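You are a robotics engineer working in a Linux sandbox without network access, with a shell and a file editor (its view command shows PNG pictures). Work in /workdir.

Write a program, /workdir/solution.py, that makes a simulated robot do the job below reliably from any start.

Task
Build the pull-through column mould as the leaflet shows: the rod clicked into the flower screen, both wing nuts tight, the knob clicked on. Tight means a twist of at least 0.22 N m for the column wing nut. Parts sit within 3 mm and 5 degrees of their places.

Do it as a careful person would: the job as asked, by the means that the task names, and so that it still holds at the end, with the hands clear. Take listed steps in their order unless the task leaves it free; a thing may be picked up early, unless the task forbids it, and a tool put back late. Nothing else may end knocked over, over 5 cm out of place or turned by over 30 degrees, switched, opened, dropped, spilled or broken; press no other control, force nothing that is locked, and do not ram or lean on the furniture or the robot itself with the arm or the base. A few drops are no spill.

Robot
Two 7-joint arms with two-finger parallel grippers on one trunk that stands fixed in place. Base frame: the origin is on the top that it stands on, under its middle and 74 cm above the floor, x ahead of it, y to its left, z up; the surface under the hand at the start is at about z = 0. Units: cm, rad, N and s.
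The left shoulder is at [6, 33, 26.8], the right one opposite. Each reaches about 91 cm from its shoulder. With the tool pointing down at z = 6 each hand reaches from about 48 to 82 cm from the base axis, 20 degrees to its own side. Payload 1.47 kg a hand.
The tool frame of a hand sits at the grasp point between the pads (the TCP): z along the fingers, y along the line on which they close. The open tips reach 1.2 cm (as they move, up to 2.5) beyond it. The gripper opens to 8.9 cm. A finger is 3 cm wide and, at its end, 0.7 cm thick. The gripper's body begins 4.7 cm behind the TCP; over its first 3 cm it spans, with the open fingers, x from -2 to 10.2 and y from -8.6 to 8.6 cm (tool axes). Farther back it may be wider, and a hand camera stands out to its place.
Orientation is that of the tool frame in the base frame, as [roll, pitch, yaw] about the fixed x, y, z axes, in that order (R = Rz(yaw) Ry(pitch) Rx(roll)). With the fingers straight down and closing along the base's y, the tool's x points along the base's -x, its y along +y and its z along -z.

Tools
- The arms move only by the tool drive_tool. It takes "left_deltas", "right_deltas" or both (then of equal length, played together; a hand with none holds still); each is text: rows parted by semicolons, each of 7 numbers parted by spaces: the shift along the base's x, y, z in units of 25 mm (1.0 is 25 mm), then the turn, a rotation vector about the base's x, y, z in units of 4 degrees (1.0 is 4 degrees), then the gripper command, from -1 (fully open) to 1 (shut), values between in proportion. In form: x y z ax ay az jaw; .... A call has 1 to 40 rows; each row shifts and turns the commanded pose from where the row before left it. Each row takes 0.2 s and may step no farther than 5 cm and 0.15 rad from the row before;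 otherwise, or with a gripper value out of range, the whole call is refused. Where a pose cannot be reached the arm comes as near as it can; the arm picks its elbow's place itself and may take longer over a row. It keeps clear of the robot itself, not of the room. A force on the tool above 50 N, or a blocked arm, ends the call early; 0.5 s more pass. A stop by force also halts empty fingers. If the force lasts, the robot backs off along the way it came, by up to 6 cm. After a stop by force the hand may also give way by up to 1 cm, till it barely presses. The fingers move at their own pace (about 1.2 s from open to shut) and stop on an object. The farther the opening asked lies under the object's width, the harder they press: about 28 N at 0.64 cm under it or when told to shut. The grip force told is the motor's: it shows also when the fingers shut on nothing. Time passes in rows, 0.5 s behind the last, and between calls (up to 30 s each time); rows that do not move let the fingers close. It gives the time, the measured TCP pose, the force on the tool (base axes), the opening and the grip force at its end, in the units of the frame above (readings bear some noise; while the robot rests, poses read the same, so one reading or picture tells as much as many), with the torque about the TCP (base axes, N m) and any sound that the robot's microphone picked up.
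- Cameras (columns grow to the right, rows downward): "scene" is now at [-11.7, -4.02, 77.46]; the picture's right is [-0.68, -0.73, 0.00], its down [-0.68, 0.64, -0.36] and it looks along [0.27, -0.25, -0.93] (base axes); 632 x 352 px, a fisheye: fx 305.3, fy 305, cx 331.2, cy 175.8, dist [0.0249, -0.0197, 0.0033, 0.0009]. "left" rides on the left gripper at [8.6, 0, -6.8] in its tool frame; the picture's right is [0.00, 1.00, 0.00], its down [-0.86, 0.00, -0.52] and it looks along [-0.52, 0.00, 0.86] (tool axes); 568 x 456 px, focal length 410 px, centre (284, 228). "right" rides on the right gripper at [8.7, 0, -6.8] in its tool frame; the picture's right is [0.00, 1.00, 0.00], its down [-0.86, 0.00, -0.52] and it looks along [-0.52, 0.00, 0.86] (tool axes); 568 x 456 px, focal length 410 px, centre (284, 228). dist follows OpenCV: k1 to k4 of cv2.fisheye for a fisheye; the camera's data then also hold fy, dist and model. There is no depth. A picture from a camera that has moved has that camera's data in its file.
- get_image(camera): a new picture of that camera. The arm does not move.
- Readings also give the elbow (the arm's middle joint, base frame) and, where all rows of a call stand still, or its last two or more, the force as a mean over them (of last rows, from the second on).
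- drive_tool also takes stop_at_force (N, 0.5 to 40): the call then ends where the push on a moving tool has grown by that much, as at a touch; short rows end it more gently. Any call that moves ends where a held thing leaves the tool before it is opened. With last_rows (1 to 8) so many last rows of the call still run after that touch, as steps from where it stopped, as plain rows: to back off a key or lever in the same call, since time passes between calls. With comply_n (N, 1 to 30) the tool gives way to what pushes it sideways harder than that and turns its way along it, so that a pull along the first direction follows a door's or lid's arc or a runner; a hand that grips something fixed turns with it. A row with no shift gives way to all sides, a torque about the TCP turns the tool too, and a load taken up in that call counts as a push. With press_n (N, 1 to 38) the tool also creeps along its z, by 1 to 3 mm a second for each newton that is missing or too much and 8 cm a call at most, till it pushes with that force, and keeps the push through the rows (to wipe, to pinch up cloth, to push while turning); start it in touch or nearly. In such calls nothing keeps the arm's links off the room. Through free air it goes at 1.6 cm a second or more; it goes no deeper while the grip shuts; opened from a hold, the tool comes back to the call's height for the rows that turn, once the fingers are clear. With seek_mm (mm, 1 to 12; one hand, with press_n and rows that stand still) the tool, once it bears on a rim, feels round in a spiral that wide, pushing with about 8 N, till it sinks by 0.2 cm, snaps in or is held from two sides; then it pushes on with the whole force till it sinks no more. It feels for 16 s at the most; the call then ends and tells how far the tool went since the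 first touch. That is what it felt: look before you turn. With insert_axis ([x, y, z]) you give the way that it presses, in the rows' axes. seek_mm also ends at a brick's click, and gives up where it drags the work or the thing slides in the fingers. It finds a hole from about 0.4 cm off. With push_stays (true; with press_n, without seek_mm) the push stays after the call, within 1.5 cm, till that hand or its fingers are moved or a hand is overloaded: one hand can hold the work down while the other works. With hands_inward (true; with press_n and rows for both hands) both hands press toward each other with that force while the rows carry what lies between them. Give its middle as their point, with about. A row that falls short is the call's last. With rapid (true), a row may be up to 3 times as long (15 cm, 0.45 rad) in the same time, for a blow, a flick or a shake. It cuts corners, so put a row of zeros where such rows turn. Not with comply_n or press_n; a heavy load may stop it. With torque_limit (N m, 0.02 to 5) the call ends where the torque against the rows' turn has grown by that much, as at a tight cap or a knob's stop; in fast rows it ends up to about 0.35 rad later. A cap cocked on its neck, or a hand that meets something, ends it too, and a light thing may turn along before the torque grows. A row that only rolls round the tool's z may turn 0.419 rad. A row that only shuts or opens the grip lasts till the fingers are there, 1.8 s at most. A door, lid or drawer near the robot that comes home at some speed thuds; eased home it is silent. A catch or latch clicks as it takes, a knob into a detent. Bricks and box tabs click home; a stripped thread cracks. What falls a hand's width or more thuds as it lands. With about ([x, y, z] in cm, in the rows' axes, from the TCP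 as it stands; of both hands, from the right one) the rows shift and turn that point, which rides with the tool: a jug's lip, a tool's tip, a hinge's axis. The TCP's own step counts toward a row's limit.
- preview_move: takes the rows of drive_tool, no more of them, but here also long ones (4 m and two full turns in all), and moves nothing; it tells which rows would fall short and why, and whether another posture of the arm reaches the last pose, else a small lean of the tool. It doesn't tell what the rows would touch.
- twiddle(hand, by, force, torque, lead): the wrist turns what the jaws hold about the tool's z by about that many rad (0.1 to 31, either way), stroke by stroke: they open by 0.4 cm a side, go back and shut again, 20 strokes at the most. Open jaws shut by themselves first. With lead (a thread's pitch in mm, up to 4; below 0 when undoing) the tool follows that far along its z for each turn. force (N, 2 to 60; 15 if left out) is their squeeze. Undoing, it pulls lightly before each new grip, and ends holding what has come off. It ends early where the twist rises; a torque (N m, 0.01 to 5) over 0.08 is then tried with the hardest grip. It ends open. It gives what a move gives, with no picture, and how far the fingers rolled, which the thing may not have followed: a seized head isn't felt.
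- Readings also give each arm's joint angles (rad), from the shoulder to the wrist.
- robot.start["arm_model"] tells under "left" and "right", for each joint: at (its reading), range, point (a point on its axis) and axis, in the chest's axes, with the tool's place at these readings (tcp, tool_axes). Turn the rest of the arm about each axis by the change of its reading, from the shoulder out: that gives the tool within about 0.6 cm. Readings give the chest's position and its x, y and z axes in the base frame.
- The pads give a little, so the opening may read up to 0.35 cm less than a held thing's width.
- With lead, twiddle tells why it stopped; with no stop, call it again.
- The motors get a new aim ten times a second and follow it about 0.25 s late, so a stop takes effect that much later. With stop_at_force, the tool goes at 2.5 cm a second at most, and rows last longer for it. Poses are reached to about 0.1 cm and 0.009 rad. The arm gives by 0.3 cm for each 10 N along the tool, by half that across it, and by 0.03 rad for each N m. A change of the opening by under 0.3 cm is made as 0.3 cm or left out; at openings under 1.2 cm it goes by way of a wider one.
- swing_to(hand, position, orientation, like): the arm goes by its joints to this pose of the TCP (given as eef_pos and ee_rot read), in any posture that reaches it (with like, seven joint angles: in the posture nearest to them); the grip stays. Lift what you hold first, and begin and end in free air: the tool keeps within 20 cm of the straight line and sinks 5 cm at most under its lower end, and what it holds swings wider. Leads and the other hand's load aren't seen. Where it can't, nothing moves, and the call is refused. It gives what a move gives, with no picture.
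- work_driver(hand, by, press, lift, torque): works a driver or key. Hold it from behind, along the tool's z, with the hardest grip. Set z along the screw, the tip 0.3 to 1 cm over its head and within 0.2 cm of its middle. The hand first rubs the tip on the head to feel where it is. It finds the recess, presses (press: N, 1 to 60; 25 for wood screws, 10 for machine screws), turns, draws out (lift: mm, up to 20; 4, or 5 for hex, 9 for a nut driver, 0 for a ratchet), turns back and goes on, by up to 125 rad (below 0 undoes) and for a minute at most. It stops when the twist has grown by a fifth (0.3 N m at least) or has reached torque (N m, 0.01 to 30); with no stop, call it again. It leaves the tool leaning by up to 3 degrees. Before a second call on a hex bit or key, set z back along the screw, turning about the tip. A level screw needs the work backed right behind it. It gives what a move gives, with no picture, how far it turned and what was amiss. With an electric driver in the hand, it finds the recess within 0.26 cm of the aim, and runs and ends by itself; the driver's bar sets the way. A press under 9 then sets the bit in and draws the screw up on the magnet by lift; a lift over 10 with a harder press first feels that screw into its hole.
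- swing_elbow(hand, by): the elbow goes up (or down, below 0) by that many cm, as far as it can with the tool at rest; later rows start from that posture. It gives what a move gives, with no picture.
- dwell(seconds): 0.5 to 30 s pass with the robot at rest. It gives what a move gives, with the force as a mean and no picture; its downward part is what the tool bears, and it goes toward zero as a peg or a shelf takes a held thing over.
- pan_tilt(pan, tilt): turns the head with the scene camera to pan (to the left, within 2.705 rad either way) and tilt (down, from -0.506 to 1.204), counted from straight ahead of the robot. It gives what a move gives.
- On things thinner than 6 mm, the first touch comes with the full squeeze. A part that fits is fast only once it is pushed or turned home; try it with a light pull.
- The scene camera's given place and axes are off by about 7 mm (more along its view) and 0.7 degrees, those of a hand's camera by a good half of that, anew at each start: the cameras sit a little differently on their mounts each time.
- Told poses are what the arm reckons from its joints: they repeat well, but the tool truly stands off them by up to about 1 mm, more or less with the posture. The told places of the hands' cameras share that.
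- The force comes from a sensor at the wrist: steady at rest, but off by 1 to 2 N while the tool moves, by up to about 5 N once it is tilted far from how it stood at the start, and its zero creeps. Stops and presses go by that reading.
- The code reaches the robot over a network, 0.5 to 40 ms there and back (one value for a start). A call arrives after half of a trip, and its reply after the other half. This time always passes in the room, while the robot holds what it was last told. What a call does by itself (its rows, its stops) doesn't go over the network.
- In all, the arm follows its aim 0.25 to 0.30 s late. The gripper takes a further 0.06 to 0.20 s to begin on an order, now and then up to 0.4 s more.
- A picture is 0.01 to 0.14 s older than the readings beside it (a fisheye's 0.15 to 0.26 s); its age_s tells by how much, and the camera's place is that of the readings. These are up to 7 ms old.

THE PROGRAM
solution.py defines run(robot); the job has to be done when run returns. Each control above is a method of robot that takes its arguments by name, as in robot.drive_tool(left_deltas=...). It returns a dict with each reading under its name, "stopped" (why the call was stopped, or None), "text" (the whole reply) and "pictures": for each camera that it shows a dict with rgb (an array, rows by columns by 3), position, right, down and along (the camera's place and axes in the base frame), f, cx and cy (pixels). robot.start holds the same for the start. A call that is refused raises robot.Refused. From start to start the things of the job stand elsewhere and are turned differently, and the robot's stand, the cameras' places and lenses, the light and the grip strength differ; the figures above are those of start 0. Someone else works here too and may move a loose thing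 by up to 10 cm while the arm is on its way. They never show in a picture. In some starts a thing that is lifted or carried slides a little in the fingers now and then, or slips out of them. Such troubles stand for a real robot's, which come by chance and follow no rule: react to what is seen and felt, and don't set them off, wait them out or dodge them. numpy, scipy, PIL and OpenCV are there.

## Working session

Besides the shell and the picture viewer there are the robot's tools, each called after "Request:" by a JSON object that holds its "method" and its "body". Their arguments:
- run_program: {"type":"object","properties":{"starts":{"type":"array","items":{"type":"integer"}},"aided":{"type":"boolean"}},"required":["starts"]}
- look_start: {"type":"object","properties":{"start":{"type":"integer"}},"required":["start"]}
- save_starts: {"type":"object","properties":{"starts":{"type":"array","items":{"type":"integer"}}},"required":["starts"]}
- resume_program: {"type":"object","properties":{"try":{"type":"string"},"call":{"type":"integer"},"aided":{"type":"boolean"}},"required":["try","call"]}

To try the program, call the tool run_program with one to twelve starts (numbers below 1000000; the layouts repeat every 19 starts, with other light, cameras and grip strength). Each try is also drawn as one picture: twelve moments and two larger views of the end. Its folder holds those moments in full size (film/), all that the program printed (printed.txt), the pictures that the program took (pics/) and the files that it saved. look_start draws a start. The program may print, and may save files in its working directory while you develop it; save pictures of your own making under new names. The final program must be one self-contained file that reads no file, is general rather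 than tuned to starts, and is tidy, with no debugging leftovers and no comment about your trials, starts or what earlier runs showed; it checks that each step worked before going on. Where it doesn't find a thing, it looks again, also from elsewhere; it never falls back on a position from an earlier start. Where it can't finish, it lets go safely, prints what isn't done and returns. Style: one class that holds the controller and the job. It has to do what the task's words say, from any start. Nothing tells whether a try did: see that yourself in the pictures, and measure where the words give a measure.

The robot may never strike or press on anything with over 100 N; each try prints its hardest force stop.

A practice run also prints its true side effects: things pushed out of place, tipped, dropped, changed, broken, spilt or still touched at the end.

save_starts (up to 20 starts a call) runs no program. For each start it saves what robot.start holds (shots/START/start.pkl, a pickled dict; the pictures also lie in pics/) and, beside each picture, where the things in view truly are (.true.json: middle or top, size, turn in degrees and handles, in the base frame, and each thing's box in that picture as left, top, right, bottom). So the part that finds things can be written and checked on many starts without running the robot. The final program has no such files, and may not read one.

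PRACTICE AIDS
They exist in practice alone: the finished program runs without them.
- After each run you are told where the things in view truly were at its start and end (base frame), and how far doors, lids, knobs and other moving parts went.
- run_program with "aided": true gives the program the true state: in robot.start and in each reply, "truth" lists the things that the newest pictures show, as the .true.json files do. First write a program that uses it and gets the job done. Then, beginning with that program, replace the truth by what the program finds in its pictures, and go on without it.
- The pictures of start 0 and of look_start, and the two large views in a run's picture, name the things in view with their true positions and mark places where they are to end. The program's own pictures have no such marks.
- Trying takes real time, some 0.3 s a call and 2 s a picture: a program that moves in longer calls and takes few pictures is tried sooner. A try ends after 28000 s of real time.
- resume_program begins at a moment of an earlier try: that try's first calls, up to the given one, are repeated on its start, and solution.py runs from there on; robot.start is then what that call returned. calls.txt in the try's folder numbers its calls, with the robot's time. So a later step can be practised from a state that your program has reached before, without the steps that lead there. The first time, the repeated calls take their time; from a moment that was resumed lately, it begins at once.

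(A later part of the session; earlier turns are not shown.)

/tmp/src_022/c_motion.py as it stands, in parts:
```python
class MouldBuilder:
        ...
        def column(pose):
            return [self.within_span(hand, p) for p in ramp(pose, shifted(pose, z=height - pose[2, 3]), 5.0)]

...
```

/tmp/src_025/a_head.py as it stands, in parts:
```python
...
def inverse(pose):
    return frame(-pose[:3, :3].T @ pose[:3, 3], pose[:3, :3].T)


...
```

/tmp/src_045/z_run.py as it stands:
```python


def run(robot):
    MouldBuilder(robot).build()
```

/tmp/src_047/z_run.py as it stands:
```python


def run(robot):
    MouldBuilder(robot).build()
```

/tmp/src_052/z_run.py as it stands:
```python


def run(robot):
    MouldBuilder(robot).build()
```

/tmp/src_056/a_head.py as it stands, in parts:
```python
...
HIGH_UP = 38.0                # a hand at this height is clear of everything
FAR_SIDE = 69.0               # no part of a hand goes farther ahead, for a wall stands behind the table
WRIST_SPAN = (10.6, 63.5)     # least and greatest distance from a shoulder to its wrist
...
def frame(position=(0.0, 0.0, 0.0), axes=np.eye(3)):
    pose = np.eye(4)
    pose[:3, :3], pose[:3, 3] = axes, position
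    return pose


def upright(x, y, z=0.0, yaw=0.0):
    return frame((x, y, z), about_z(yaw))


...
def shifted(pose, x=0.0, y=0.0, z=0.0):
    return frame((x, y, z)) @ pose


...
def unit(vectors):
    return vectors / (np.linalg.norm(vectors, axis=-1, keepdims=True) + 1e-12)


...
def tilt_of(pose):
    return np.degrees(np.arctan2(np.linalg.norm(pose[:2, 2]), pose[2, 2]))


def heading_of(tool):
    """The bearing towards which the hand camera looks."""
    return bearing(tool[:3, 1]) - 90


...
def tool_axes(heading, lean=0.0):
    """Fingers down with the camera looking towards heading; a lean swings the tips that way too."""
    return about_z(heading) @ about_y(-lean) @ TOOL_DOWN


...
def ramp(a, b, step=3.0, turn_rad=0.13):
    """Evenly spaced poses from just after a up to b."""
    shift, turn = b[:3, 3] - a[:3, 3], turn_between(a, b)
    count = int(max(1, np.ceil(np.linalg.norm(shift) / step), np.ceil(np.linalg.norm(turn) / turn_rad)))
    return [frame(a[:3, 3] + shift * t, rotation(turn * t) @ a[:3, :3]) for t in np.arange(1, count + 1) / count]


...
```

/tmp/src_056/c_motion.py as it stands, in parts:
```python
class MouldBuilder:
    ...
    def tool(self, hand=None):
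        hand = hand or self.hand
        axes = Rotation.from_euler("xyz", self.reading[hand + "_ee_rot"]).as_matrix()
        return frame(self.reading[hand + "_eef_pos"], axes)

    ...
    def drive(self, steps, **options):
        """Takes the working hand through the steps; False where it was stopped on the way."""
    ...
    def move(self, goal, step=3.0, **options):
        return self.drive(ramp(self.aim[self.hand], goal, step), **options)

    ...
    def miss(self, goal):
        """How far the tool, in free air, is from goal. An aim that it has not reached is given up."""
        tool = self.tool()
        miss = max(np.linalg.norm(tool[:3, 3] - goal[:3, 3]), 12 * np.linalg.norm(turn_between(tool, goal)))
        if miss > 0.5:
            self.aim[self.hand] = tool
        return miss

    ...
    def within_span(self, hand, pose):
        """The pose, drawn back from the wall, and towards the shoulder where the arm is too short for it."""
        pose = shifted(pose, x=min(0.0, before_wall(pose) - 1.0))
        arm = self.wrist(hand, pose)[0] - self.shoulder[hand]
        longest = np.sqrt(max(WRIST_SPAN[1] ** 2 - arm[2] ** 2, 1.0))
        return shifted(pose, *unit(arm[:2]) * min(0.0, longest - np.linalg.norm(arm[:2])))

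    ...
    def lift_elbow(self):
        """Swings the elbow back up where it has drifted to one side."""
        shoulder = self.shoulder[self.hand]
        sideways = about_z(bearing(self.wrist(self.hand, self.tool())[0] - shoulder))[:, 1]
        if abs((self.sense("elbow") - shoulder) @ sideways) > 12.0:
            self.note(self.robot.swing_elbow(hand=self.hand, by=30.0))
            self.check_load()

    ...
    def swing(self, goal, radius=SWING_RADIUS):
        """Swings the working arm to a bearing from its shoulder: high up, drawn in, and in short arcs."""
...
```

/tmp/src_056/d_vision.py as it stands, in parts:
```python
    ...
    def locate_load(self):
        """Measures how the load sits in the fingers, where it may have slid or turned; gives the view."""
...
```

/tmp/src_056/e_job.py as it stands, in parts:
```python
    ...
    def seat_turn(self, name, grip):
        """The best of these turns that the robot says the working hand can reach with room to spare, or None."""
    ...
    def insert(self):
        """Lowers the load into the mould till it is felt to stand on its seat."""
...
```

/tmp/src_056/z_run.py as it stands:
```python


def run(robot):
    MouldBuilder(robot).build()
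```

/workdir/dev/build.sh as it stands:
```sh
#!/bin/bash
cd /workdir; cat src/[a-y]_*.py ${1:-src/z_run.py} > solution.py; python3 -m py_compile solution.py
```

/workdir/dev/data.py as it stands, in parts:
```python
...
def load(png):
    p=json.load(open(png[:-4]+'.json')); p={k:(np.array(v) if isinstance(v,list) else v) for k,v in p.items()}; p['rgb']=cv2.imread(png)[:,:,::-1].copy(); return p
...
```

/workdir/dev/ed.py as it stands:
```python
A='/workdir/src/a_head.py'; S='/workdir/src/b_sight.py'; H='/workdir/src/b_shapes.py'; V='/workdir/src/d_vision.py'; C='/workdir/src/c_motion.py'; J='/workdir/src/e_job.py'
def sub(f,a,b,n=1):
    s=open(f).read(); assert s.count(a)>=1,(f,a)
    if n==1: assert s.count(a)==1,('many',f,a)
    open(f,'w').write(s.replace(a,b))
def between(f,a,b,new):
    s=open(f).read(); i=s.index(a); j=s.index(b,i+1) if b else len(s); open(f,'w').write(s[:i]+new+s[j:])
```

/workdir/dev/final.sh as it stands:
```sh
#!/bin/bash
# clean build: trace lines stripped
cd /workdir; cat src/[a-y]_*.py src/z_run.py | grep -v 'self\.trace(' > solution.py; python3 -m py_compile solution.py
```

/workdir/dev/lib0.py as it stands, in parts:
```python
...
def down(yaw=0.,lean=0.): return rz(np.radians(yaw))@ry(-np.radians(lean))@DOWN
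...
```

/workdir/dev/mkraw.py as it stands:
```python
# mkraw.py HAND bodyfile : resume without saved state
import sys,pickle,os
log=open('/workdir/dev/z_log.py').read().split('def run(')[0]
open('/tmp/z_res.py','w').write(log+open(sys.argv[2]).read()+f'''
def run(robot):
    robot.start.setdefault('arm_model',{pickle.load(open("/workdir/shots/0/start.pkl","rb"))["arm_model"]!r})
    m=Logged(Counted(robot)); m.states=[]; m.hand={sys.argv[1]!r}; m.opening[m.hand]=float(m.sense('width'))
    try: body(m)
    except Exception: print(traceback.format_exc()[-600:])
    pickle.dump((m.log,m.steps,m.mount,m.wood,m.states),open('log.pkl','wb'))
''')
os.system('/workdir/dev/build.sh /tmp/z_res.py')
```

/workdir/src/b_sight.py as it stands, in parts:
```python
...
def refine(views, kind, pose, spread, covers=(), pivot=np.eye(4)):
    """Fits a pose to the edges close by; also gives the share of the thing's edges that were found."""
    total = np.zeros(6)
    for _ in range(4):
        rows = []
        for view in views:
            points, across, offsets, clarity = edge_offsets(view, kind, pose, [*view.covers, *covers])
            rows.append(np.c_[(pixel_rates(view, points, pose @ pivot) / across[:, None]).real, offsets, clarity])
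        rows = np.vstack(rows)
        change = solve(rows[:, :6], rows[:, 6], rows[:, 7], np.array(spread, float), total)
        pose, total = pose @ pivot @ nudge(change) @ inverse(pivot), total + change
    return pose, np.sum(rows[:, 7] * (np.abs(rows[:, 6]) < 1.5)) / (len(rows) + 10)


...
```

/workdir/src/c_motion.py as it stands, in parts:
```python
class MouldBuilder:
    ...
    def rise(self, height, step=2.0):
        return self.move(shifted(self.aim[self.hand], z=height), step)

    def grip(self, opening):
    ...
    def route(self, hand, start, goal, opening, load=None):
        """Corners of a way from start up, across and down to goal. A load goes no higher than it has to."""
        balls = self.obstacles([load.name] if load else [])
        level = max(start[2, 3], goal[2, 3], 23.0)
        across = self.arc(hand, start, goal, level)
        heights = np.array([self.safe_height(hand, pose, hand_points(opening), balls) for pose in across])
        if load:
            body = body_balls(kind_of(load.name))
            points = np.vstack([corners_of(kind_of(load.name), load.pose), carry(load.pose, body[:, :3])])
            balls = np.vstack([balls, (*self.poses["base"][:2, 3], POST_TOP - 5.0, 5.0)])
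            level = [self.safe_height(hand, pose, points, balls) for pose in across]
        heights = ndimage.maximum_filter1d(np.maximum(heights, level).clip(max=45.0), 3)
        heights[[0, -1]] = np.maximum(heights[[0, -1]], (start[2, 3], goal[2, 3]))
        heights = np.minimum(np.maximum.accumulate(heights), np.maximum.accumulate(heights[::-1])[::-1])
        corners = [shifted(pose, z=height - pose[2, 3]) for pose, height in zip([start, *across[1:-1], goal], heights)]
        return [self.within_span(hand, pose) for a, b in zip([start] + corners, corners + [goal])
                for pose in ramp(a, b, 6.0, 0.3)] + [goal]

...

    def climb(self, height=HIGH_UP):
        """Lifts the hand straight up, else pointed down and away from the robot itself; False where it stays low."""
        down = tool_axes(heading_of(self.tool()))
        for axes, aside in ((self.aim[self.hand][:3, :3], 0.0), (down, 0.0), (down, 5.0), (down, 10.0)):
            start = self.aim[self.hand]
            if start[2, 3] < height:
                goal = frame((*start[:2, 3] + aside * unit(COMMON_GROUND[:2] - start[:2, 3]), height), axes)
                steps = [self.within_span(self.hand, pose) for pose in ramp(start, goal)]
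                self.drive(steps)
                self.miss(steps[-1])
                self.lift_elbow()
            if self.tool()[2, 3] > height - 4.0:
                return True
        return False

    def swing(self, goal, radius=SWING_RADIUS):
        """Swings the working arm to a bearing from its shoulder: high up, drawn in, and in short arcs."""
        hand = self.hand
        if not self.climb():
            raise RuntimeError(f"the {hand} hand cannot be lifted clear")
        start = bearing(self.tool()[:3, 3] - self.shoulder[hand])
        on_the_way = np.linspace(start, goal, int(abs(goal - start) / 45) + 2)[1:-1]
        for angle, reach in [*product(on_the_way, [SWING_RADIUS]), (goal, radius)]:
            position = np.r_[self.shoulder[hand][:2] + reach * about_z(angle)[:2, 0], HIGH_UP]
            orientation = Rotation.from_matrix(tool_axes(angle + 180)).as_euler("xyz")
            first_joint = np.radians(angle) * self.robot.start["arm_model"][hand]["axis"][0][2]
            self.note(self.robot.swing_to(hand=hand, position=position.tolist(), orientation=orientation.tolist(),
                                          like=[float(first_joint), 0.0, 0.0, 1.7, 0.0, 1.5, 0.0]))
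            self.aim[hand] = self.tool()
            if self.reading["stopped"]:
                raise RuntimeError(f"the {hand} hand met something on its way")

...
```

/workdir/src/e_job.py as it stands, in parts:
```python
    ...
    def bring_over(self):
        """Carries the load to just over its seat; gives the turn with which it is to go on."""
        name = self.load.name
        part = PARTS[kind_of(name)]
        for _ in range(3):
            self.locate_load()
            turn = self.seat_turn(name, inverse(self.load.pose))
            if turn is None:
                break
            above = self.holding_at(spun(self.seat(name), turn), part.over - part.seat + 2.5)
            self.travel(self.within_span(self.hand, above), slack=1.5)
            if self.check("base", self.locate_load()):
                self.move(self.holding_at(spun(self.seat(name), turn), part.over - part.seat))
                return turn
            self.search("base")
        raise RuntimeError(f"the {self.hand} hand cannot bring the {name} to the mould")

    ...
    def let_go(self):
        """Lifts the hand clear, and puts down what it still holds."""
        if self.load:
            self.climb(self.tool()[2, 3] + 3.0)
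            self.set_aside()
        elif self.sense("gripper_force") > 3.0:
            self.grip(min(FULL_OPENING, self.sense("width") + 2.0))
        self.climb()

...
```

```bash
cd /workdir && python3 - <<'EOF'
import sys; sys.path.insert(0,'dev')
from ed import *
between(C,'    def climb(','    def swing(','''    def edge_away(self):
        """Moves a hand that sticks next to the robot itself a little up and away from the nearest column."""
        away = min(self.tool()[:2, 3] - self.columns[:, :2], key=np.linalg.norm)
        goal = shifted(self.aim[self.hand], *3.0 * unit(away), 1.5)
        self.move(goal, 1.0, stop_at_force=6)
        self.miss(goal)

    def climb(self, height=HIGH_UP):
        """Lifts the hand straight up; where it sticks, it edges away and points down. False where it stays low."""
        for attempt in range(4):
            if attempt % 2:
                self.edge_away()
            start = self.aim[self.hand]
            if start[2, 3] < height:
                goal = frame((*start[:2, 3], height), tool_axes(heading_of(start)) if attempt > 1 else start[:3, :3])
                steps = [self.within_span(self.hand, pose) for pose in ramp(start, goal)]
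                self.drive(steps)
                self.miss(steps[-1])
                self.lift_elbow()
            if self.tool()[2, 3] > height - 4.0:
                return True
        return False

''')
sub(C,'''        return self.move(shifted(self.aim[self.hand], z=height), step)
''','''        goal = shifted(self.aim[self.hand], z=height)
        self.move(goal, step)
        self.miss(goal)
''')
sub(C,'level = max(start[2, 3], goal[2, 3], 23.0)','level = max(start[2, 3], goal[2, 3], CARRY_HEIGHT)')
sub(A,'''FAR_SIDE =''','''CARRY_HEIGHT = 23.0           # the least at which it crosses the table
FAR_SIDE =''')
sub(J,'''            if turn is None:
                break
''','''            if turn is None:
                self.edge_away()
                continue
''')
sub(J,'''        for _ in range(3):
            self.locate_load()''','''        for _ in range(4):
            self.locate_load()''')
sub(J,'self.climb(self.tool()[2, 3] + 3.0)','self.climb(max(self.tool()[2, 3] + 3.0, CARRY_HEIGHT))')
EOF
grep -n "self.rise" src/*.py; cat > /tmp/b1.py <<'EOF'
def body(m):
    m.opening['right']=0.0
    m.poses['base']=upright(13.0,-14.7,0,168); m.fitted=[]
    nut=upright(13.8,-38.1,1.6,141); m.load=SimpleNamespace(name='second nut',width=1.6,pose=inverse(m.tool())@nut)
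    print(m.robot.start['text'].split('right_elbow')[1][:300])
    for k in range(3):
        t=m.seat_turn('second nut',inverse(m.load.pose)); print(m.tool()[:3,3],round(tilt_of(m.tool())),t)
        if t is not None: break
        m.edge_away()
    print(m.climb(23), m.tool()[:3,3])
EOF
python3 dev/mkraw.py right /tmp/b1.py
```

```text
src/e_job.py:132:                    self.rise(4.5, 1.0)
src/e_job.py:199:        self.rise(corners_of(kind_of(name), place)[:, 2].max() + 4.5 - self.tool()[2, 3])
src/e_job.py:278:        self.rise(2.0)
src/e_job.py:372:        self.rise(3.0)
```

Request:
{"method": "resume_program", "body": {"try": "056_start194", "call": 569}}

```text
start 194: the program ran to its end; ended at 800 s after 11 calls; force stops 0; side effects: cm nut1 is still touched; picture: runs/057_start194/film.png
truly, at the start (base frame, cm): column mould base middle [13.1, -14.5, 8.5], turned 170.0 degrees; silicone end plug middle [32.7, 6.2, 1.0], turned -44.0 degrees; flower screen middle [38.8, -18.8, 1.1], turned -66.0 degrees; mould tube middle [18.0, 12.1, 6.0], turned 114.0 degrees; guide bar middle [37.3, -38.6, 0.6], turned -165.0 degrees; pull rod middle [32.9, -3.1, 9.0], turned -114.0 degrees; column wing nut middle [33.1, -28.3, 1.0], turned 115.0 degrees; column wing nut middle [17.3, -29.9, 1.0], turned 95.0 degrees; column mould leaflet middle [58.5, -12.1, 13.3], turned -92.0 degrees; rod rest middle [32.9, -3.1, 1.8], turned -114.0 degrees; letter e block middle [24.8, 27.0, 1.2], turned -90.0 degrees; letter k block middle [18.3, 21.5, 1.2], turned 90.0 degrees
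truly, at the end (base frame, cm): column mould base middle [13.0, -14.7, 8.5], turned 168.0 degrees; silicone end plug middle [13.0, -14.7, 2.4], turned -41.0 degrees; flower screen middle [13.0, -14.6, 4.2], turned -47.0 degrees; mould tube middle [13.0, -14.7, 7.8], turned -153.0 degrees; guide bar middle [12.9, -14.7, 14.4], turned 167.0 degrees; pull rod middle [13.0, -14.6, 12.3], turned -139.0 degrees; column wing nut middle [7.1, -13.4, 16.0], turned 146.0 degrees; column wing nut middle [16.2, -39.7, 21.0], turned 141.0 degrees; blender stand base middle [31.8, 99.7, 1.5], turned -90.0 degrees
: [0.99, -20.79, 53.5]
right hand out of reach, approached as far as the arm can: row 3 (row 3: the arm would meet the robot's body; short by 0.9 cm and 0.0 rad)
right joints allow a turn about the tool's z of: [0.0, 0.0]
chest position: [0.0, -0.02, 26.8]
chest axes: [[1.0, 0.0, 0.0], [0.0, 1.0, 0.
[ 14.65 -38.75   4.64] 154 None
[ 17.19 -40.46   6.18] 154 60
True [ 17.13 -40.42  23.01]
```

```bash
cd /workdir && dev/final.sh && awk 'length>120' solution.py | wc -l; grep -c trace solution.py; rm -rf /tmp/src_058; cp -r src /tmp/src_058
```

```text
0
0
```

Request:
{"method": "run_program", "body": {"starts": [167,169,170,171,172,173,179,181,232,251,270,289]}}

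```text
start 167: the program ran to its end; ended at 700 s after 543 calls; force stops 0; side effects: none; picture: runs/058_start167/film.png
truly, at the start (base frame, cm): column mould base middle [38.0, -18.7, 8.5], turned -82.0 degrees; silicone end plug middle [23.6, 4.6, 1.0], turned 120.0 degrees; flower screen middle [44.2, 5.2, 1.1], turned -6.0 degrees; mould tube middle [35.0, 2.3, 6.0], turned -127.0 degrees; guide bar middle [23.1, -14.9, 0.6], turned -87.0 degrees; pull rod middle [44.5, -4.2, 9.0], turned -72.0 degrees; pull knob middle [43.1, -48.2, 1.4], turned 60.0 degrees; column wing nut middle [48.0, -32.3, 1.0], turned 96.0 degrees; rod rest middle [44.5, -4.2, 1.8], turned -72.0 degrees; column mould leaflet middle [63.6, -23.1, 13.3], turned -86.0 degrees; letter i block middle [29.8, 16.5, 1.2], turned -90.0 degrees; letter e block middle [29.8, 22.0, 1.2], turned -90.0 degrees; letter k block middle [23.3, 16.5, 1.2], turned 90.0 degrees; soap stamp leaflet middle [56.7, 33.5, 13.3], turned -90.0 degrees; letter o block middle [23.3, 22.0, 1.2], turned -90.0 degrees
truly, at the end (base frame, cm): column mould base middle [37.7, -18.8, 8.5], turned -88.0 degrees; silicone end plug middle [37.7, -18.9, 2.4], turned 17.0 degrees; flower screen middle [37.7, -18.8, 4.2], turned -33.0 degrees; mould tube middle [37.7, -18.9, 7.8], turned -80.0 degrees; guide bar middle [37.7, -18.9, 14.4], turned -88.0 degrees; pull rod middle [37.7, -18.8, 12.3], turned -84.0 degrees; pull knob middle [37.7, -18.8, 20.8], turned 93.0 degrees; column wing nut middle [37.9, -24.8, 16.0], turned 120.0 degrees; column wing nut middle [37.4, -12.8, 16.0], turned 137.0 degrees; column mould leaflet middle [63.6, -23.1, 13.3], turned -86.0 degrees; rod rest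 middle [44.5, -4.2, 1.8], turned -72.0 degrees; holder arm middle [35.3, 73.3, 0.7], turned 180.0 degrees; blender stand base middle [36.8, 94.7, 1.5], turned -90.0 degrees
The mould is built.

start 169: the program ran to its end; ended at 799 s after 608 calls; force stops 0; side effects: none; picture: runs/058_start169/film.png
truly, at the start (base frame, cm): column mould base middle [43.8, -33.6, 8.5], turned -79.0 degrees; silicone end plug middle [35.6, 7.2, 1.0], turned 145.0 degrees; flower screen middle [47.8, -3.2, 1.1], turned -160.0 degrees; mould tube middle [28.9, -5.2, 6.0], turned -137.0 degrees; guide bar middle [27.8, -22.2, 0.6], turned 177.0 degrees; pull rod middle [41.4, -12.5, 9.0], turned -80.0 degrees; pull knob middle [14.6, -24.5, 1.4], turned 73.0 degrees; column wing nut middle [31.5, -31.3, 1.0], turned -3.0 degrees; column wing nut middle [20.1, -14.0, 1.0], turned 111.0 degrees; rod rest middle [41.4, -12.5, 1.8], turned -80.0 degrees; column mould leaflet middle [64.2, -20.0, 13.3], turned -90.0 degrees; letter k block middle [23.3, 16.5, 1.2], turned 90.0 degrees; letter e block middle [29.8, 22.0, 1.2], turned -90.0 degrees; letter o block middle [23.3, 22.0, 1.2], turned -90.0 degrees; soap stamp leaflet middle [56.7, 33.5, 13.3], turned -90.0 degrees
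truly, at the end (base frame, cm): column mould base middle [43.7, -33.6, 8.5], turned -82.0 degrees; silicone end plug middle [43.7, -33.6, 2.4], turned 33.0 degrees; flower screen middle [43.7, -33.6, 4.2], turned 103.0 degrees; mould tube middle [43.7, -33.6, 7.8], turned 111.0 degrees; guide bar middle [43.7, -33.6, 14.4], turned 98.0 degrees; pull rod middle [43.7, -33.6, 12.3], turned -117.0 degrees; pull knob middle [43.7, -33.6, 20.8], turned 20.0 degrees; column wing nut middle [44.5, -39.5, 16.0], turned -98.0 degrees; column wing nut middle [42.9, -27.6, 16.0], turned -69.0 degrees; column mould leaflet middle [64.2, -20.0, 13.3], turned -90.0 degrees; rod rest middle [41.4, -12.5, 1.8], turned -80.0 degrees; blender stand base middle [36.8, 94.7, 1.5], turned -90.0 degrees
The mould is built.

start 170: the program ran to its end; ended at 770 s after 583 calls; force stops 0; side effects: none; picture: runs/058_start170/film.png
truly, at the start (base frame, cm): column mould base middle [15.3, 1.2, 8.5], turned 3.0 degrees; silicone end plug middle [16.7, -15.0, 1.0], turned -30.0 degrees; flower screen middle [13.5, 11.3, 1.1], turned 156.0 degrees; mould tube middle [39.4, 6.6, 6.0], turned -106.0 degrees; guide bar middle [35.3, -32.2, 0.6], turned -159.0 degrees; pull rod middle [28.3, -8.8, 9.0], turned -79.0 degrees; pull knob middle [14.7, -24.0, 1.4], turned 90.0 degrees; column wing nut middle [41.5, -21.0, 1.0], turned -48.0 degrees; column mould leaflet middle [57.4, -15.5, 13.3], turned -93.0 degrees; rod rest middle [28.3, -8.8, 1.8], turned -79.0 degrees
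truly, at the end (base frame, cm): column mould base middle [15.4, 1.0, 8.5], turned -3.0 degrees; silicone end plug middle [15.4, 1.0, 2.4], turned -63.0 degrees; flower screen middle [15.4, 1.0, 4.2], turned 107.0 degrees; mould tube middle [15.4, 1.0, 7.8], turned 26.0 degrees; guide bar middle [15.4, 1.0, 14.4], turned -3.0 degrees; pull rod middle [15.4, 1.0, 12.3], turned -54.0 degrees; pull knob middle [15.4, 1.0, 20.8], turned 12.0 degrees; column wing nut middle [21.4, 0.7, 16.0], turned 155.0 degrees; column wing nut middle [9.4, 1.3, 16.0], turned 116.0 degrees; rod rest middle [28.3, -8.8, 1.8], turned -79.0 degrees
The mould is built.

start 171: the program ran to its end; ended at 869 s after 636 calls; force stops 0; side effects: none; picture: runs/058_start171/film.png
truly, at the start (base frame, cm): column mould base middle [38.9, -21.6, 8.5], turned -66.0 degrees; silicone end plug middle [14.7, -19.4, 1.0], turned 129.0 degrees; flower screen middle [24.1, -10.0, 1.1], turned 160.0 degrees; mould tube middle [38.2, 9.7, 6.0], turned -138.0 degrees; guide bar middle [39.7, -39.1, 0.6], turned -5.0 degrees; pull rod middle [38.5, -3.7, 9.0], turned -62.0 degrees; pull knob middle [50.2, -24.6, 1.4], turned -151.0 degrees; column wing nut middle [19.4, -32.5, 1.0], turned -132.0 degrees; rod rest middle [38.5, -3.7, 1.8], turned -62.0 degrees; column mould leaflet middle [63.2, -25.2, 13.3], turned -90.0 degrees; letter i block middle [29.8, 16.5, 1.2], turned -90.0 degrees; letter e block middle [29.8, 22.0, 1.2], turned -90.0 degrees; letter k block middle [23.3, 16.5, 1.2], turned 90.0 degrees; soap stamp leaflet middle [56.7, 33.5, 13.3], turned -90.0 degrees; letter o block middle [23.3, 22.0, 1.2], turned -90.0 degrees
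truly, at the end (base frame, cm): column mould base middle [38.6, -21.9, 8.5], turned -71.0 degrees; silicone end plug middle [38.7, -21.9, 2.4], turned 162.0 degrees; flower screen middle [38.7, -21.8, 4.2], turned 179.0 degrees; mould tube middle [38.6, -21.9, 7.8], turned -179.0 degrees; guide bar middle [38.6, -21.8, 14.4], turned -71.0 degrees; pull rod middle [38.7, -21.8, 12.3], turned -119.0 degrees; pull knob middle [38.7, -21.8, 20.8], turned 166.0 degrees; column wing nut middle [36.7, -16.2, 16.0], turned 153.0 degrees; column wing nut middle [40.5, -27.6, 16.0], turned 104.0 degrees; column mould leaflet middle [63.2, -25.2, 13.3], turned -90.0 degrees; rod rest middle [38.5, -3.7, 1.8], turned -62.0 degrees; holder arm middle [35.3, 73.3, 0.7], turned -180.0 degrees; blender stand base middle [36.8, 94.8, 1.5], turned -90.0 degrees
Trying again: the second nut slipped out of the fingers.
The mould is built.

start 172: the program ran to its end; ended at 816 s after 604 calls; force stops 0; side effects: none; picture: runs/058_start172/film.png
truly, at the start (base frame, cm): column mould base middle [36.6, -22.1, 8.5], turned -94.0 degrees; silicone end plug middle [12.0, -19.5, 1.0], turned 147.0 degrees; flower screen middle [48.6, -20.4, 1.1], turned -41.0 degrees; mould tube middle [31.7, 10.9, 6.0], turned 99.0 degrees; guide bar middle [47.1, -43.4, 0.6], turned 178.0 degrees; pull rod middle [33.2, -3.1, 9.0], turned -92.0 degrees; pull knob middle [47.6, -13.2, 1.4], turned -4.0 degrees; rod rest middle [33.2, -3.1, 1.8], turned -92.0 degrees; column mould leaflet middle [65.1, -14.3, 13.3], turned -90.0 degrees; letter i block middle [29.8, 16.5, 1.2], turned -90.0 degrees; letter e block middle [29.8, 22.0, 1.2], turned -90.0 degrees;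 letter k block middle [23.3, 16.5, 1.2], turned 90.0 degrees; soap stamp leaflet middle [56.7, 33.5, 13.3], turned -90.0 degrees; letter o block middle [23.3, 22.0, 1.2], turned -90.0 degrees
truly, at the end (base frame, cm): column mould base middle [36.5, -22.2, 8.5], turned -99.0 degrees; silicone end plug middle [36.5, -22.2, 2.4], turned 138.0 degrees; flower screen middle [36.5, -22.1, 4.2], turned -111.0 degrees; mould tube middle [36.5, -22.2, 7.8], turned 44.0 degrees; guide bar middle [36.5, -22.2, 14.4], turned -100.0 degrees; pull rod middle [36.5, -22.1, 12.3], turned -57.0 degrees; pull knob middle [36.5, -22.1, 20.8], turned -44.0 degrees; column wing nut middle [35.5, -28.1, 16.0], turned -60.0 degrees; column wing nut middle [37.5, -16.3, 16.0], turned 119.0 degrees; column mould leaflet middle [65.1, -14.3, 13.3], turned -90.0 degrees; rod rest middle [33.2, -3.1, 1.8], turned -92.0 degrees; blender stand base middle [36.8, 94.8, 1.5], turned -90.0 degrees
The mould is built.

start 173: the program ran to its end; ended at 730 s after 552 calls; force stops 0; side effects: none; picture: runs/058_start173/film.png
truly, at the start (base frame, cm): column mould base middle [32.0, -8.8, 8.5], turned 126.0 degrees; silicone end plug middle [39.8, 21.3, 1.0], turned 64.0 degrees; flower screen middle [32.3, 5.3, 1.1], turned -157.0 degrees; mould tube middle [30.5, 16.0, 6.0], turned 14.0 degrees; guide bar middle [15.6, -24.4, 0.6], turned -175.0 degrees; pull rod middle [45.2, -3.9, 9.0], turned -100.0 degrees; pull knob middle [36.1, -22.7, 1.4], turned -157.0 degrees; column wing nut middle [46.9, -13.2, 1.0], turned 148.0 degrees; column mould leaflet middle [64.5, -12.1, 13.3], turned -92.0 degrees; rod rest middle [45.2, -3.9, 1.8], turned -100.0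 degrees
truly, at the end (base frame, cm): column mould base middle [31.8, -9.1, 8.5], turned 119.0 degrees; silicone end plug middle [31.8, -9.1, 2.4], turned -27.0 degrees; flower screen middle [31.8, -9.2, 4.2], turned 112.0 degrees; mould tube middle [31.8, -9.1, 7.8], turned 73.0 degrees; guide bar middle [31.8, -9.2, 14.4], turned -61.0 degrees; pull rod middle [31.8, -9.2, 12.3], turned -87.0 degrees; pull knob middle [31.8, -9.2, 20.8], turned -173.0 degrees; column wing nut middle [34.7, -14.4, 16.0], turned -50.0 degrees; column wing nut middle [28.8, -3.9, 16.0], turned -17.0 degrees; rod rest middle [45.1, -3.9, 1.8], turned -100.0 degrees; holder arm middle [35.3, 83.3, 0.7], turned 180.0 degrees; kaolin dose jar middle [36.3, 71.5, 2.8], turned -90.0 degrees; column mould leaflet middle [64.5, -12.1, 13.3], turned -92.0 degrees
The mould is built.

start 179: the program ran to its end; ended at 806 s after 605 calls; force stops 0; side effects: none; picture: runs/058_start179/film.png
truly, at the start (base frame, cm): column mould base middle [34.0, -26.9, 8.5], turned -108.0 degrees; silicone end plug middle [9.8, -11.2, 1.0], turned 79.0 degrees; flower screen middle [13.7, -25.2, 1.1], turned -65.0 degrees; mould tube middle [30.2, 3.7, 6.0], turned 36.0 degrees; guide bar middle [46.1, -37.6, 0.6], turned 98.0 degrees; pull rod middle [42.7, -10.4, 9.0], turned -97.0 degrees; pull knob middle [16.5, -17.6, 1.4], turned 12.0 degrees; column wing nut middle [23.1, -31.4, 1.0], turned -96.0 degrees; rod rest middle [42.7, -10.4, 1.8], turned -97.0 degrees; column mould leaflet middle [59.9, -25.1, 13.3], turned -91.0 degrees; letter e block middle [24.8, 17.0, 1.2], turned -90.0 degrees; letter k block middle [18.3, 11.5, 1.2], turned 90.0 degrees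; letter o block middle [18.3, 17.0, 1.2], turned -90.0 degrees; soap stamp leaflet middle [51.7, 28.5, 13.3], turned -90.0 degrees
truly, at the end (base frame, cm): column mould base middle [33.9, -27.0, 8.5], turned -110.0 degrees; silicone end plug middle [33.9, -27.0, 2.4], turned -74.0 degrees; flower screen middle [33.9, -27.0, 4.2], turned -128.0 degrees; mould tube middle [33.9, -27.0, 7.8], turned 32.0 degrees; guide bar middle [33.9, -26.9, 14.4], turned -111.0 degrees; pull rod middle [33.9, -27.0, 12.3], turned -118.0 degrees; pull knob middle [33.9, -27.0, 20.8], turned -36.0 degrees; column wing nut middle [36.0, -21.3, 16.0], turned 124.0 degrees; column wing nut middle [31.9, -32.6, 16.0], turned -85.0 degrees; column mould leaflet middle [59.9, -25.1, 13.3], turned -91.0 degrees; blender stand base middle [31.8, 89.8, 1.5], turned -90.0 degrees; rod rest middle [42.7, -10.4, 1.8], turned -97.0 degrees; stand blender shaft middle [21.8, 110.0, 9.0], turned -90.0 degrees
The mould is built.

start 181: the program ran to its end; ended at 914 s after 682 calls; force stops 0; side effects: none; picture: runs/058_start181/film.png
truly, at the start (base frame, cm): column mould base middle [33.2, -33.9, 8.5], turned -81.0 degrees; silicone end plug middle [25.8, -4.3, 1.0], turned 100.0 degrees; flower screen middle [51.7, -4.6, 1.1], turned -75.0 degrees; mould tube middle [37.9, -16.2, 6.0], turned -31.0 degrees; guide bar middle [13.3, -52.9, 0.6], turned 29.0 degrees; pull rod middle [47.1, -13.6, 9.0], turned -75.0 degrees; pull knob middle [24.8, -50.8, 1.4], turned -24.0 degrees; column wing nut middle [33.5, -53.8, 1.0], turned 0.0 degrees; column wing nut middle [19.8, -33.8, 1.0], turned -173.0 degrees; rod rest middle [47.1, -13.6, 1.8], turned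 -75.0 degrees; column mould leaflet middle [62.5, -31.8, 13.3], turned -93.0 degrees; letter e block middle [29.8, 12.0, 1.2], turned -90.0 degrees; letter k block middle [23.3, 6.5, 1.2], turned 90.0 degrees; soap stamp leaflet middle [56.7, 23.5, 13.3], turned -90.0 degrees; letter o block middle [23.3, 12.0, 1.2], turned -90.0 degrees
truly, at the end (base frame, cm): column mould base middle [32.5, -34.0, 8.5], turned -90.0 degrees; silicone end plug middle [32.6, -34.0, 2.4], turned -30.0 degrees; flower screen middle [32.5, -34.0, 4.2], turned 89.0 degrees; mould tube middle [32.6, -34.0, 7.8], turned -136.0 degrees; guide bar middle [32.5, -34.0, 14.4], turned 90.0 degrees; pull rod middle [32.5, -34.0, 12.3], turned -120.0 degrees; pull knob middle [32.5, -34.0, 20.8], turned 21.0 degrees; column wing nut middle [32.5, -40.0, 16.0], turned -110.0 degrees; column wing nut middle [32.5, -28.0, 16.0], turned 75.0 degrees; stand blender shaft middle [26.8, 105.0, 9.0], turned -90.0 degrees; column mould leaflet middle [62.5, -31.8, 13.3], turned -93.0 degrees; blender stand base middle [36.8, 84.7, 1.5], turned -90.0 degrees; rod rest middle [47.1, -13.6, 1.8], turned -75.0 degrees
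The mould is built.

start 232: the program ran to its end; ended at 854 s after 668 calls; force stops 0; side effects: none; picture: runs/058_start232/film.png
truly, at the start (base frame, cm): column mould base middle [13.1, -14.5, 8.5], turned 170.0 degrees; silicone end plug middle [32.7, 6.2, 1.0], turned -44.0 degrees; flower screen middle [38.8, -18.8, 1.1], turned -66.0 degrees; mould tube middle [18.0, 12.1, 6.0], turned 114.0 degrees; guide bar middle [37.3, -38.6, 0.6], turned -165.0 degrees; pull rod middle [32.9, -3.1, 9.0], turned -114.0 degrees; column wing nut middle [17.3, -29.9, 1.0], turned 95.0 degrees; column mould leaflet middle [58.6, -12.0, 13.3], turned -92.0 degrees; rod rest middle [32.9, -3.1, 1.8], turned -114.0 degrees
truly, at the end (base frame, cm): column mould base middle [13.0, -14.5, 8.5], turned 168.0 degrees; silicone end plug middle [13.1, -14.5, 2.4], turned -41.0 degrees; flower screen middle [13.0, -14.5, 4.2], turned -48.0 degrees; mould tube middle [13.0, -14.5, 7.8], turned -138.0 degrees; guide bar middle [13.0, -14.5, 14.4], turned 168.0 degrees; pull rod middle [13.0, -14.5, 12.3], turned -139.0 degrees; pull knob middle [13.0, -14.5, 20.8], turned 178.0 degrees; column wing nut middle [7.2, -13.3, 16.0], turned -179.0 degrees; column wing nut middle [18.9, -15.8, 16.0], turned -149.0 degrees; rod rest middle [32.9, -3.1, 1.8], turned -114.0 degrees
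The mould is built.

start 251: the program ran to its end; ended at 953 s after 729 calls; force stops 0; side effects: none; picture: runs/058_start251/film.png
truly, at the start (base frame, cm): column mould base middle [13.1, -14.5, 8.5], turned 170.0 degrees; silicone end plug middle [32.7, 6.2, 1.0], turned -44.0 degrees; flower screen middle [38.8, -18.8, 1.1], turned -66.0 degrees; mould tube middle [18.0, 12.1, 6.0], turned 114.0 degrees; guide bar middle [37.3, -38.6, 0.6], turned -165.0 degrees; pull rod middle [32.9, -3.1, 9.0], turned -114.0 degrees; column wing nut middle [33.1, -28.3, 1.0], turned 115.0 degrees; column mould leaflet middle [58.5, -12.1, 13.3], turned -92.0 degrees; rod rest middle [32.9, -3.1, 1.8], turned -114.0 degrees; letter i block middle [24.8, 21.5, 1.2], turned -90.0 degrees; letter k block middle [18.3, 21.5, 1.2], turned 90.0 degrees; letter e block middle [24.8, 27.0, 1.2], turned -90.0 degrees
truly, at the end (base frame, cm): column mould base middle [13.0, -13.9, 8.5], turned 160.0 degrees; silicone end plug middle [13.0, -13.9, 2.4], turned -49.0 degrees; flower screen middle [13.0, -13.9, 4.2], turned -56.0 degrees; mould tube middle [13.0, -13.9, 7.8], turned -131.0 degrees; guide bar middle [13.1, -13.9, 14.4], turned 160.0 degrees; pull rod middle [13.0, -13.9, 12.3], turned -147.0 degrees; pull knob middle [13.0, -13.9, 20.8], turned -85.0 degrees; column wing nut middle [7.4, -11.8, 16.0], turned 175.0 degrees; column wing nut middle [18.7, -15.9, 16.0], turned -153.0 degrees; rod rest middle [32.9, -3.1, 1.8], turned -114.0 degrees; blender stand base middle [31.8, 99.7, 1.5], turned -90.0 degrees
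The mould is built.

start 270: the program ran to its end; ended at 863 s after 625 calls; force stops 0; side effects: none; picture: runs/058_start270/film.png
truly, at the start (base frame, cm): column mould base middle [13.1, -14.5, 8.5], turned 170.0 degrees; silicone end plug middle [32.7, 6.2, 1.0], turned -44.0 degrees; flower screen middle [38.8, -18.8, 1.1], turned -66.0 degrees; mould tube middle [18.0, 12.1, 6.0], turned 114.0 degrees; guide bar middle [37.3, -38.6, 0.6], turned -165.0 degrees; pull rod middle [32.9, -3.1, 9.0], turned -114.0 degrees; column wing nut middle [17.3, -29.9, 1.0], turned 95.0 degrees; column mould leaflet middle [58.6, -12.0, 13.3], turned -92.0 degrees; rod rest middle [32.9, -3.1, 1.8], turned -114.0 degrees; letter i block middle [24.8, 21.5, 1.2], turned -90.0 degrees; letter e block middle [24.8, 27.0, 1.2], turned -90.0 degrees; letter k block middle [18.3, 21.5, 1.2], turned 90.0 degrees
truly, at the end (base frame, cm): column mould base middle [13.0, -14.6, 8.5], turned 168.0 degrees; silicone end plug middle [13.0, -14.6, 2.4], turned -41.0 degrees; mould tube middle [13.0, -14.6, 7.8], turned -138.0 degrees; guide bar middle [13.1, -14.6, 14.4], turned 167.0 degrees; pull rod middle [13.0, -14.6, 12.3], turned -135.0 degrees; pull knob middle [25.9, -39.3, 1.4], turned -169.0 degrees; column wing nut middle [7.1, -13.4, 16.0], turned 149.0 degrees; column wing nut middle [16.1, -27.2, 0.8], turned 7.0 degrees; rod rest middle [32.9, -3.1, 1.8], turned -114.0 degrees; blender stand base middle [31.8, 99.8, 1.5], turned -90.0 degrees
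Trying again: the second nut slipped out of the fingers.
Trying again: no hand can take the second nut where it is.
Trying again: no hand can take the second nut where it is.
Trying again: no hand can take the second nut where it is.
Trying again: no hand can take the second nut where it is.
Trying again: no hand can take the second nut where it is.
Stopped: no hand can take the second nut where it is. Not done: second nut, knob.

start 289: the program ran to its end; ended at 887 s after 651 calls; force stops 0; side effects: none; picture: runs/058_start289/film.png
truly, at the start (base frame, cm): column mould base middle [13.1, -14.5, 8.5], turned 170.0 degrees; silicone end plug middle [32.7, 6.2, 1.0], turned -44.0 degrees; flower screen middle [38.8, -18.8, 1.1], turned -66.0 degrees; mould tube middle [18.0, 12.1, 6.0], turned 114.0 degrees; guide bar middle [37.3, -38.6, 0.6], turned -165.0 degrees; pull rod middle [32.9, -3.1, 9.0], turned -114.0 degrees; column wing nut middle [33.1, -28.3, 1.0], turned 115.0 degrees; column wing nut middle [17.3, -29.9, 1.0], turned 95.0 degrees; column mould leaflet middle [58.5, -12.1, 13.3], turned -92.0 degrees; rod rest middle [32.9, -3.1, 1.8], turned -114.0 degrees
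truly, at the end (base frame, cm): column mould base middle [13.1, -14.5, 8.5], turned 166.0 degrees; silicone end plug middle [13.1, -14.5, 2.4], turned -162.0 degrees; flower screen middle [13.1, -14.5, 4.2], turned -49.0 degrees; mould tube middle [13.0, -14.5, 7.8], turned -140.0 degrees; guide bar middle [13.1, -14.5, 14.4], turned 166.0 degrees; pull rod middle [13.1, -14.5, 12.3], turned -142.0 degrees; pull knob middle [13.1, -14.5, 20.8], turned -78.0 degrees; column wing nut middle [7.3, -13.1, 16.0], turned 148.0 degrees; column wing nut middle [18.9, -16.0, 16.0], turned -34.0 degrees; rod rest middle [32.9, -3.1, 1.8], turned -114.0 degrees; blender stand base middle [31.8, 99.7, 1.5], turned -90.0 degrees
The mould is built.
```

```bash
cd /workdir && sed -n '/^def corners_of/,$p' src/b_shapes.py; grep -n "^def " src/b_shapes.py src/b_sight.py | cut -c1-110
```

```text
def corners_of(kind, pose):
    return carry(pose, np.vstack([(0, 0, 0), *SHAPES[kind].bodies]))


def middle_of(kind, pose):
    return carry(pose, (0, 0, corners_of(kind, np.eye(4))[:, 2].max() / 2))


def resting(kind, axes, place=(0.0, 0.0, 0.0)):
    """The pose of a thing that has these axes and rests on the table with its middle over a place."""
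    pose = frame(axes=axes)
    return shifted(pose, *(place - middle_of(kind, pose))[:2], -corners_of(kind, pose)[:, 2].min())


def settled(kind, pose):
    """A measured pose, made to rest flat on the table where it nearly does; a round part gets a level x axis."""
    tilt, hinge = tilt_of(pose), unit(np.cross((0, 0, 1), pose[:3, 2]))
    if not LOOKS[kind].turn:
        pose = frame(pose[:3, 3], about_z(bearing(hinge)) @ about_x(tilt))
    excess = min((tilt - flat for flat in (0, *PARTS[kind].fallen)), key=abs)
    flat = resting(kind, rotation(-hinge * np.radians(excess)) @ pose[:3, :3], middle_of(kind, pose))
    return flat if np.abs(corners_of(kind, flat) - corners_of(kind, pose)).max() < 0.75 else pose


def turned_over(kind, pose):
    return pose @ frame((0, 0, PARTS[kind].height), about_x(180))


def pinch_of(kind, line):
    """Where pads that close along a line touch a part, and how far apart; infinitely far where they would skid."""
    corners = corners_of(kind, np.eye(4))
    a, b = (corners[reach > reach.max() - 0.03].mean(0) for reach in (corners @ line, -corners @ line))
    return np.array([a, b]), np.ptp(corners @ line) if unit(a - b) @ line > 0.92 else np.inf


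def pinch_poses(lying, axes, contacts, width):
    """Tool poses that pinch a part at two contacts and keep off the table, each with its margin on the pads."""
    for offset in (0.0, -0.6, 0.6, -1.05, 1.05):
        at_tips = frame(contacts.mean(0) - axes @ (offset, 0, tip_reach(width)), axes)
        height = min(over_table(lying @ at_tips, opening) for opening in (width, width + 2.4))
        for depth in set(np.minimum((1.5, 0.9, 0.45), (0.03 - height) / (lying[2, :3] @ axes[:, 2]))):
            pose = at_tips @ frame((0, 0, depth))
            x, _, z = carry(inverse(pose), contacts).T
            margin = min(1.5 - np.abs(x).max(), tip_reach(width) - z.max())
            if margin > 0.2:
                yield pose, margin


def stand_up(kind, grip, opening):
    """The best pose for a hand with this grip to let a part go in: near to upright, and on or just over the table."""
    hinge, options = unit(np.cross((0, 0, 1), grip[:3, 2] - 0.01 * grip[:3, 0])), []
    for tilt in range(0, 180, 5):
        pose = resting(kind, rotation(hinge * np.radians(tilt)))
        drop = max(0.0, 0.05 - over_table(pose @ grip, opening))
        if tilt_of(pose @ grip) > 89:
            options.append((tilt + 30 * drop + 30 * drop ** 2, shifted(pose, z=drop)))
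            if not drop:
                break
    return min(options, key=lambda option: option[0])[1]


def level_pivot(kind, pose):
    """A level frame in the middle of a thing, as seen from the thing."""
    return inverse(pose) @ upright(*middle_of(kind, pose), bearing(pose[:3, 0]))


src/b_shapes.py:1:def lathe(*profile, x=0.0):
src/b_shapes.py:6:def prism(outline, *heights):
src/b_shapes.py:10:def shape(bodies, rings, spacing, clear=False):
src/b_shapes.py:35:def build_shapes():
src/b_shapes.py:66:def corners_of(kind, pose):
src/b_shapes.py:70:def middle_of(kind, pose):
src/b_shapes.py:74:def resting(kind, axes, place=(0.0, 0.0, 0.0)):
src/b_shapes.py:80:def settled(kind, pose):
src/b_shapes.py:90:def turned_over(kind, pose):
src/b_shapes.py:94:def pinch_of(kind, line):
src/b_shapes.py:101:def pinch_poses(lying, axes, contacts, width):
src/b_shapes.py:114:def stand_up(kind, grip, opening):
src/b_shapes.py:127:def level_pivot(kind, pose):
src/b_sight.py:3:def camera_pose(picture):
src/b_sight.py:8:def nudge(change):
src/b_sight.py:13:def picture_features(rgb):
src/b_sight.py:23:def project(view, points):
src/b_sight.py:29:def inside(view, pixels, margin=2):
src/b_sight.py:34:def lookup(image, pixels):
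src/b_sight.py:39:def shows(view, pixels):
src/b_sight.py:44:def hidden(points, eye, covers):
src/b_sight.py:58:def outline(view, kind, pose, covers=()):
src/b_sight.py:70:def pixel_rates(view, points, pivot):
src/b_sight.py:76:def edge_directions(view, blur):
src/b_sight.py:82:def match(views, kind, pose, reach, covers=(), pivot=np.eye(4)):
src/b_sight.py:105:def edge_offsets(view, kind, pose, covers):
src/b_sight.py:120:def solve(rates, offsets, clarity, spread, so_far=0.0):
src/b_sight.py:130:def refine(views, kind, pose, spread, covers=(), pivot=np.eye(4)):
src/b_sight.py:144:def best_fit(views, kind, guess, reaches, spread, covers=(), pivot=np.eye(4)):
src/b_sight.py:154:def silhouette(view, things):
src/b_sight.py:165:def morph(mask, operation, radius):
src/b_sight.py:170:def wide_areas(mask, size):
src/b_sight.py:174:def make_view(picture, mount, tool, opening):
src/b_sight.py:185:def wood_tone(views):
src/b_sight.py:194:def balance(view, wood):
src/b_sight.py:202:def coloured(view, kind):
src/b_sight.py:207:def colour_contrast(view, kind, pose):
src/b_sight.py:216:def table_map(views, masks, height):
src/b_sight.py:226:def footprint(balls):
src/b_sight.py:234:def leaflet_balls(wide):
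src/b_sight.py:246:def candidates(views, kind, tilt, taken, count):
src/b_sight.py:267:def cover_colour(views, gains, kind, pose):
src/b_sight.py:282:def free_fit(views, kind, pose, covers):
src/b_sight.py:300:def warmth(views, point):
src/b_sight.py:305:def slid_rod(view, pose):
```

```bash
cd /workdir; ls; ls dev src 2>/dev/null; wc -l solution.py src/*.py; cat dev/final.sh; diff -r src /tmp/src_058 && echo same
```

```text
__pycache__
dev
pics
runs
shots
solution.py
src
start0
dev:
build.sh
data.py
e1.py
ed.py
fake.py
final.sh
layouts.py
lib0.py
m.png
meas.py
mkraw.py
mkres.py
mont.py
plan.py
rep.py
rep2.py
slips.py
steps.py
t1.py
t10.py
t11.py
t12.py
t13.py
t14.py
t15.py
t16.py
t17.py
t18.py
t19.py
t2.py
t20.py
t21.py
t22.py
t23.py
t24.py
t25.py
t26.py
t27.py
t28.py
t29.py
t3.py
t30.py
t31.py
t32.py
t33.py
t34.py
t35.py
t36.py
t37.py
t38.py
t39.py
t4.py
t40.py
t41.py
t42.py
t43.py
t44.py
t45.py
t46.py
t47.py
t48.py
t49.py
t5.py
t50.py
t51.py
t52.py
t53.py
t54.py
t55.py
t56.py
t57.py
t58.py
t6.py
t61.py
t62.py
t63.py
t65.py
t7.py
t8.py
t9.py
traces.py
tune.py
v0.py
v1.py
vis.py
z_aided.py
z_drop.py
z_elbow.py
z_lean.py
z_log.py
z_tip.py

src:
a_head.py
b_shapes.py
b_sight.py
c_motion.py
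d_vision.py
e_job.py
z_run.py
  1673 solution.py
   267 src/a_head.py
   131 src/b_shapes.py
   312 src/b_sight.py
   288 src/c_motion.py
   254 src/d_vision.py
   428 src/e_job.py
     4 src/z_run.py
  3357 total
#!/bin/bash
# clean build: trace lines stripped
cd /workdir; cat src/[a-y]_*.py src/z_run.py | grep -v 'self\.trace(' > solution.py; python3 -m py_compile solution.py
same
```

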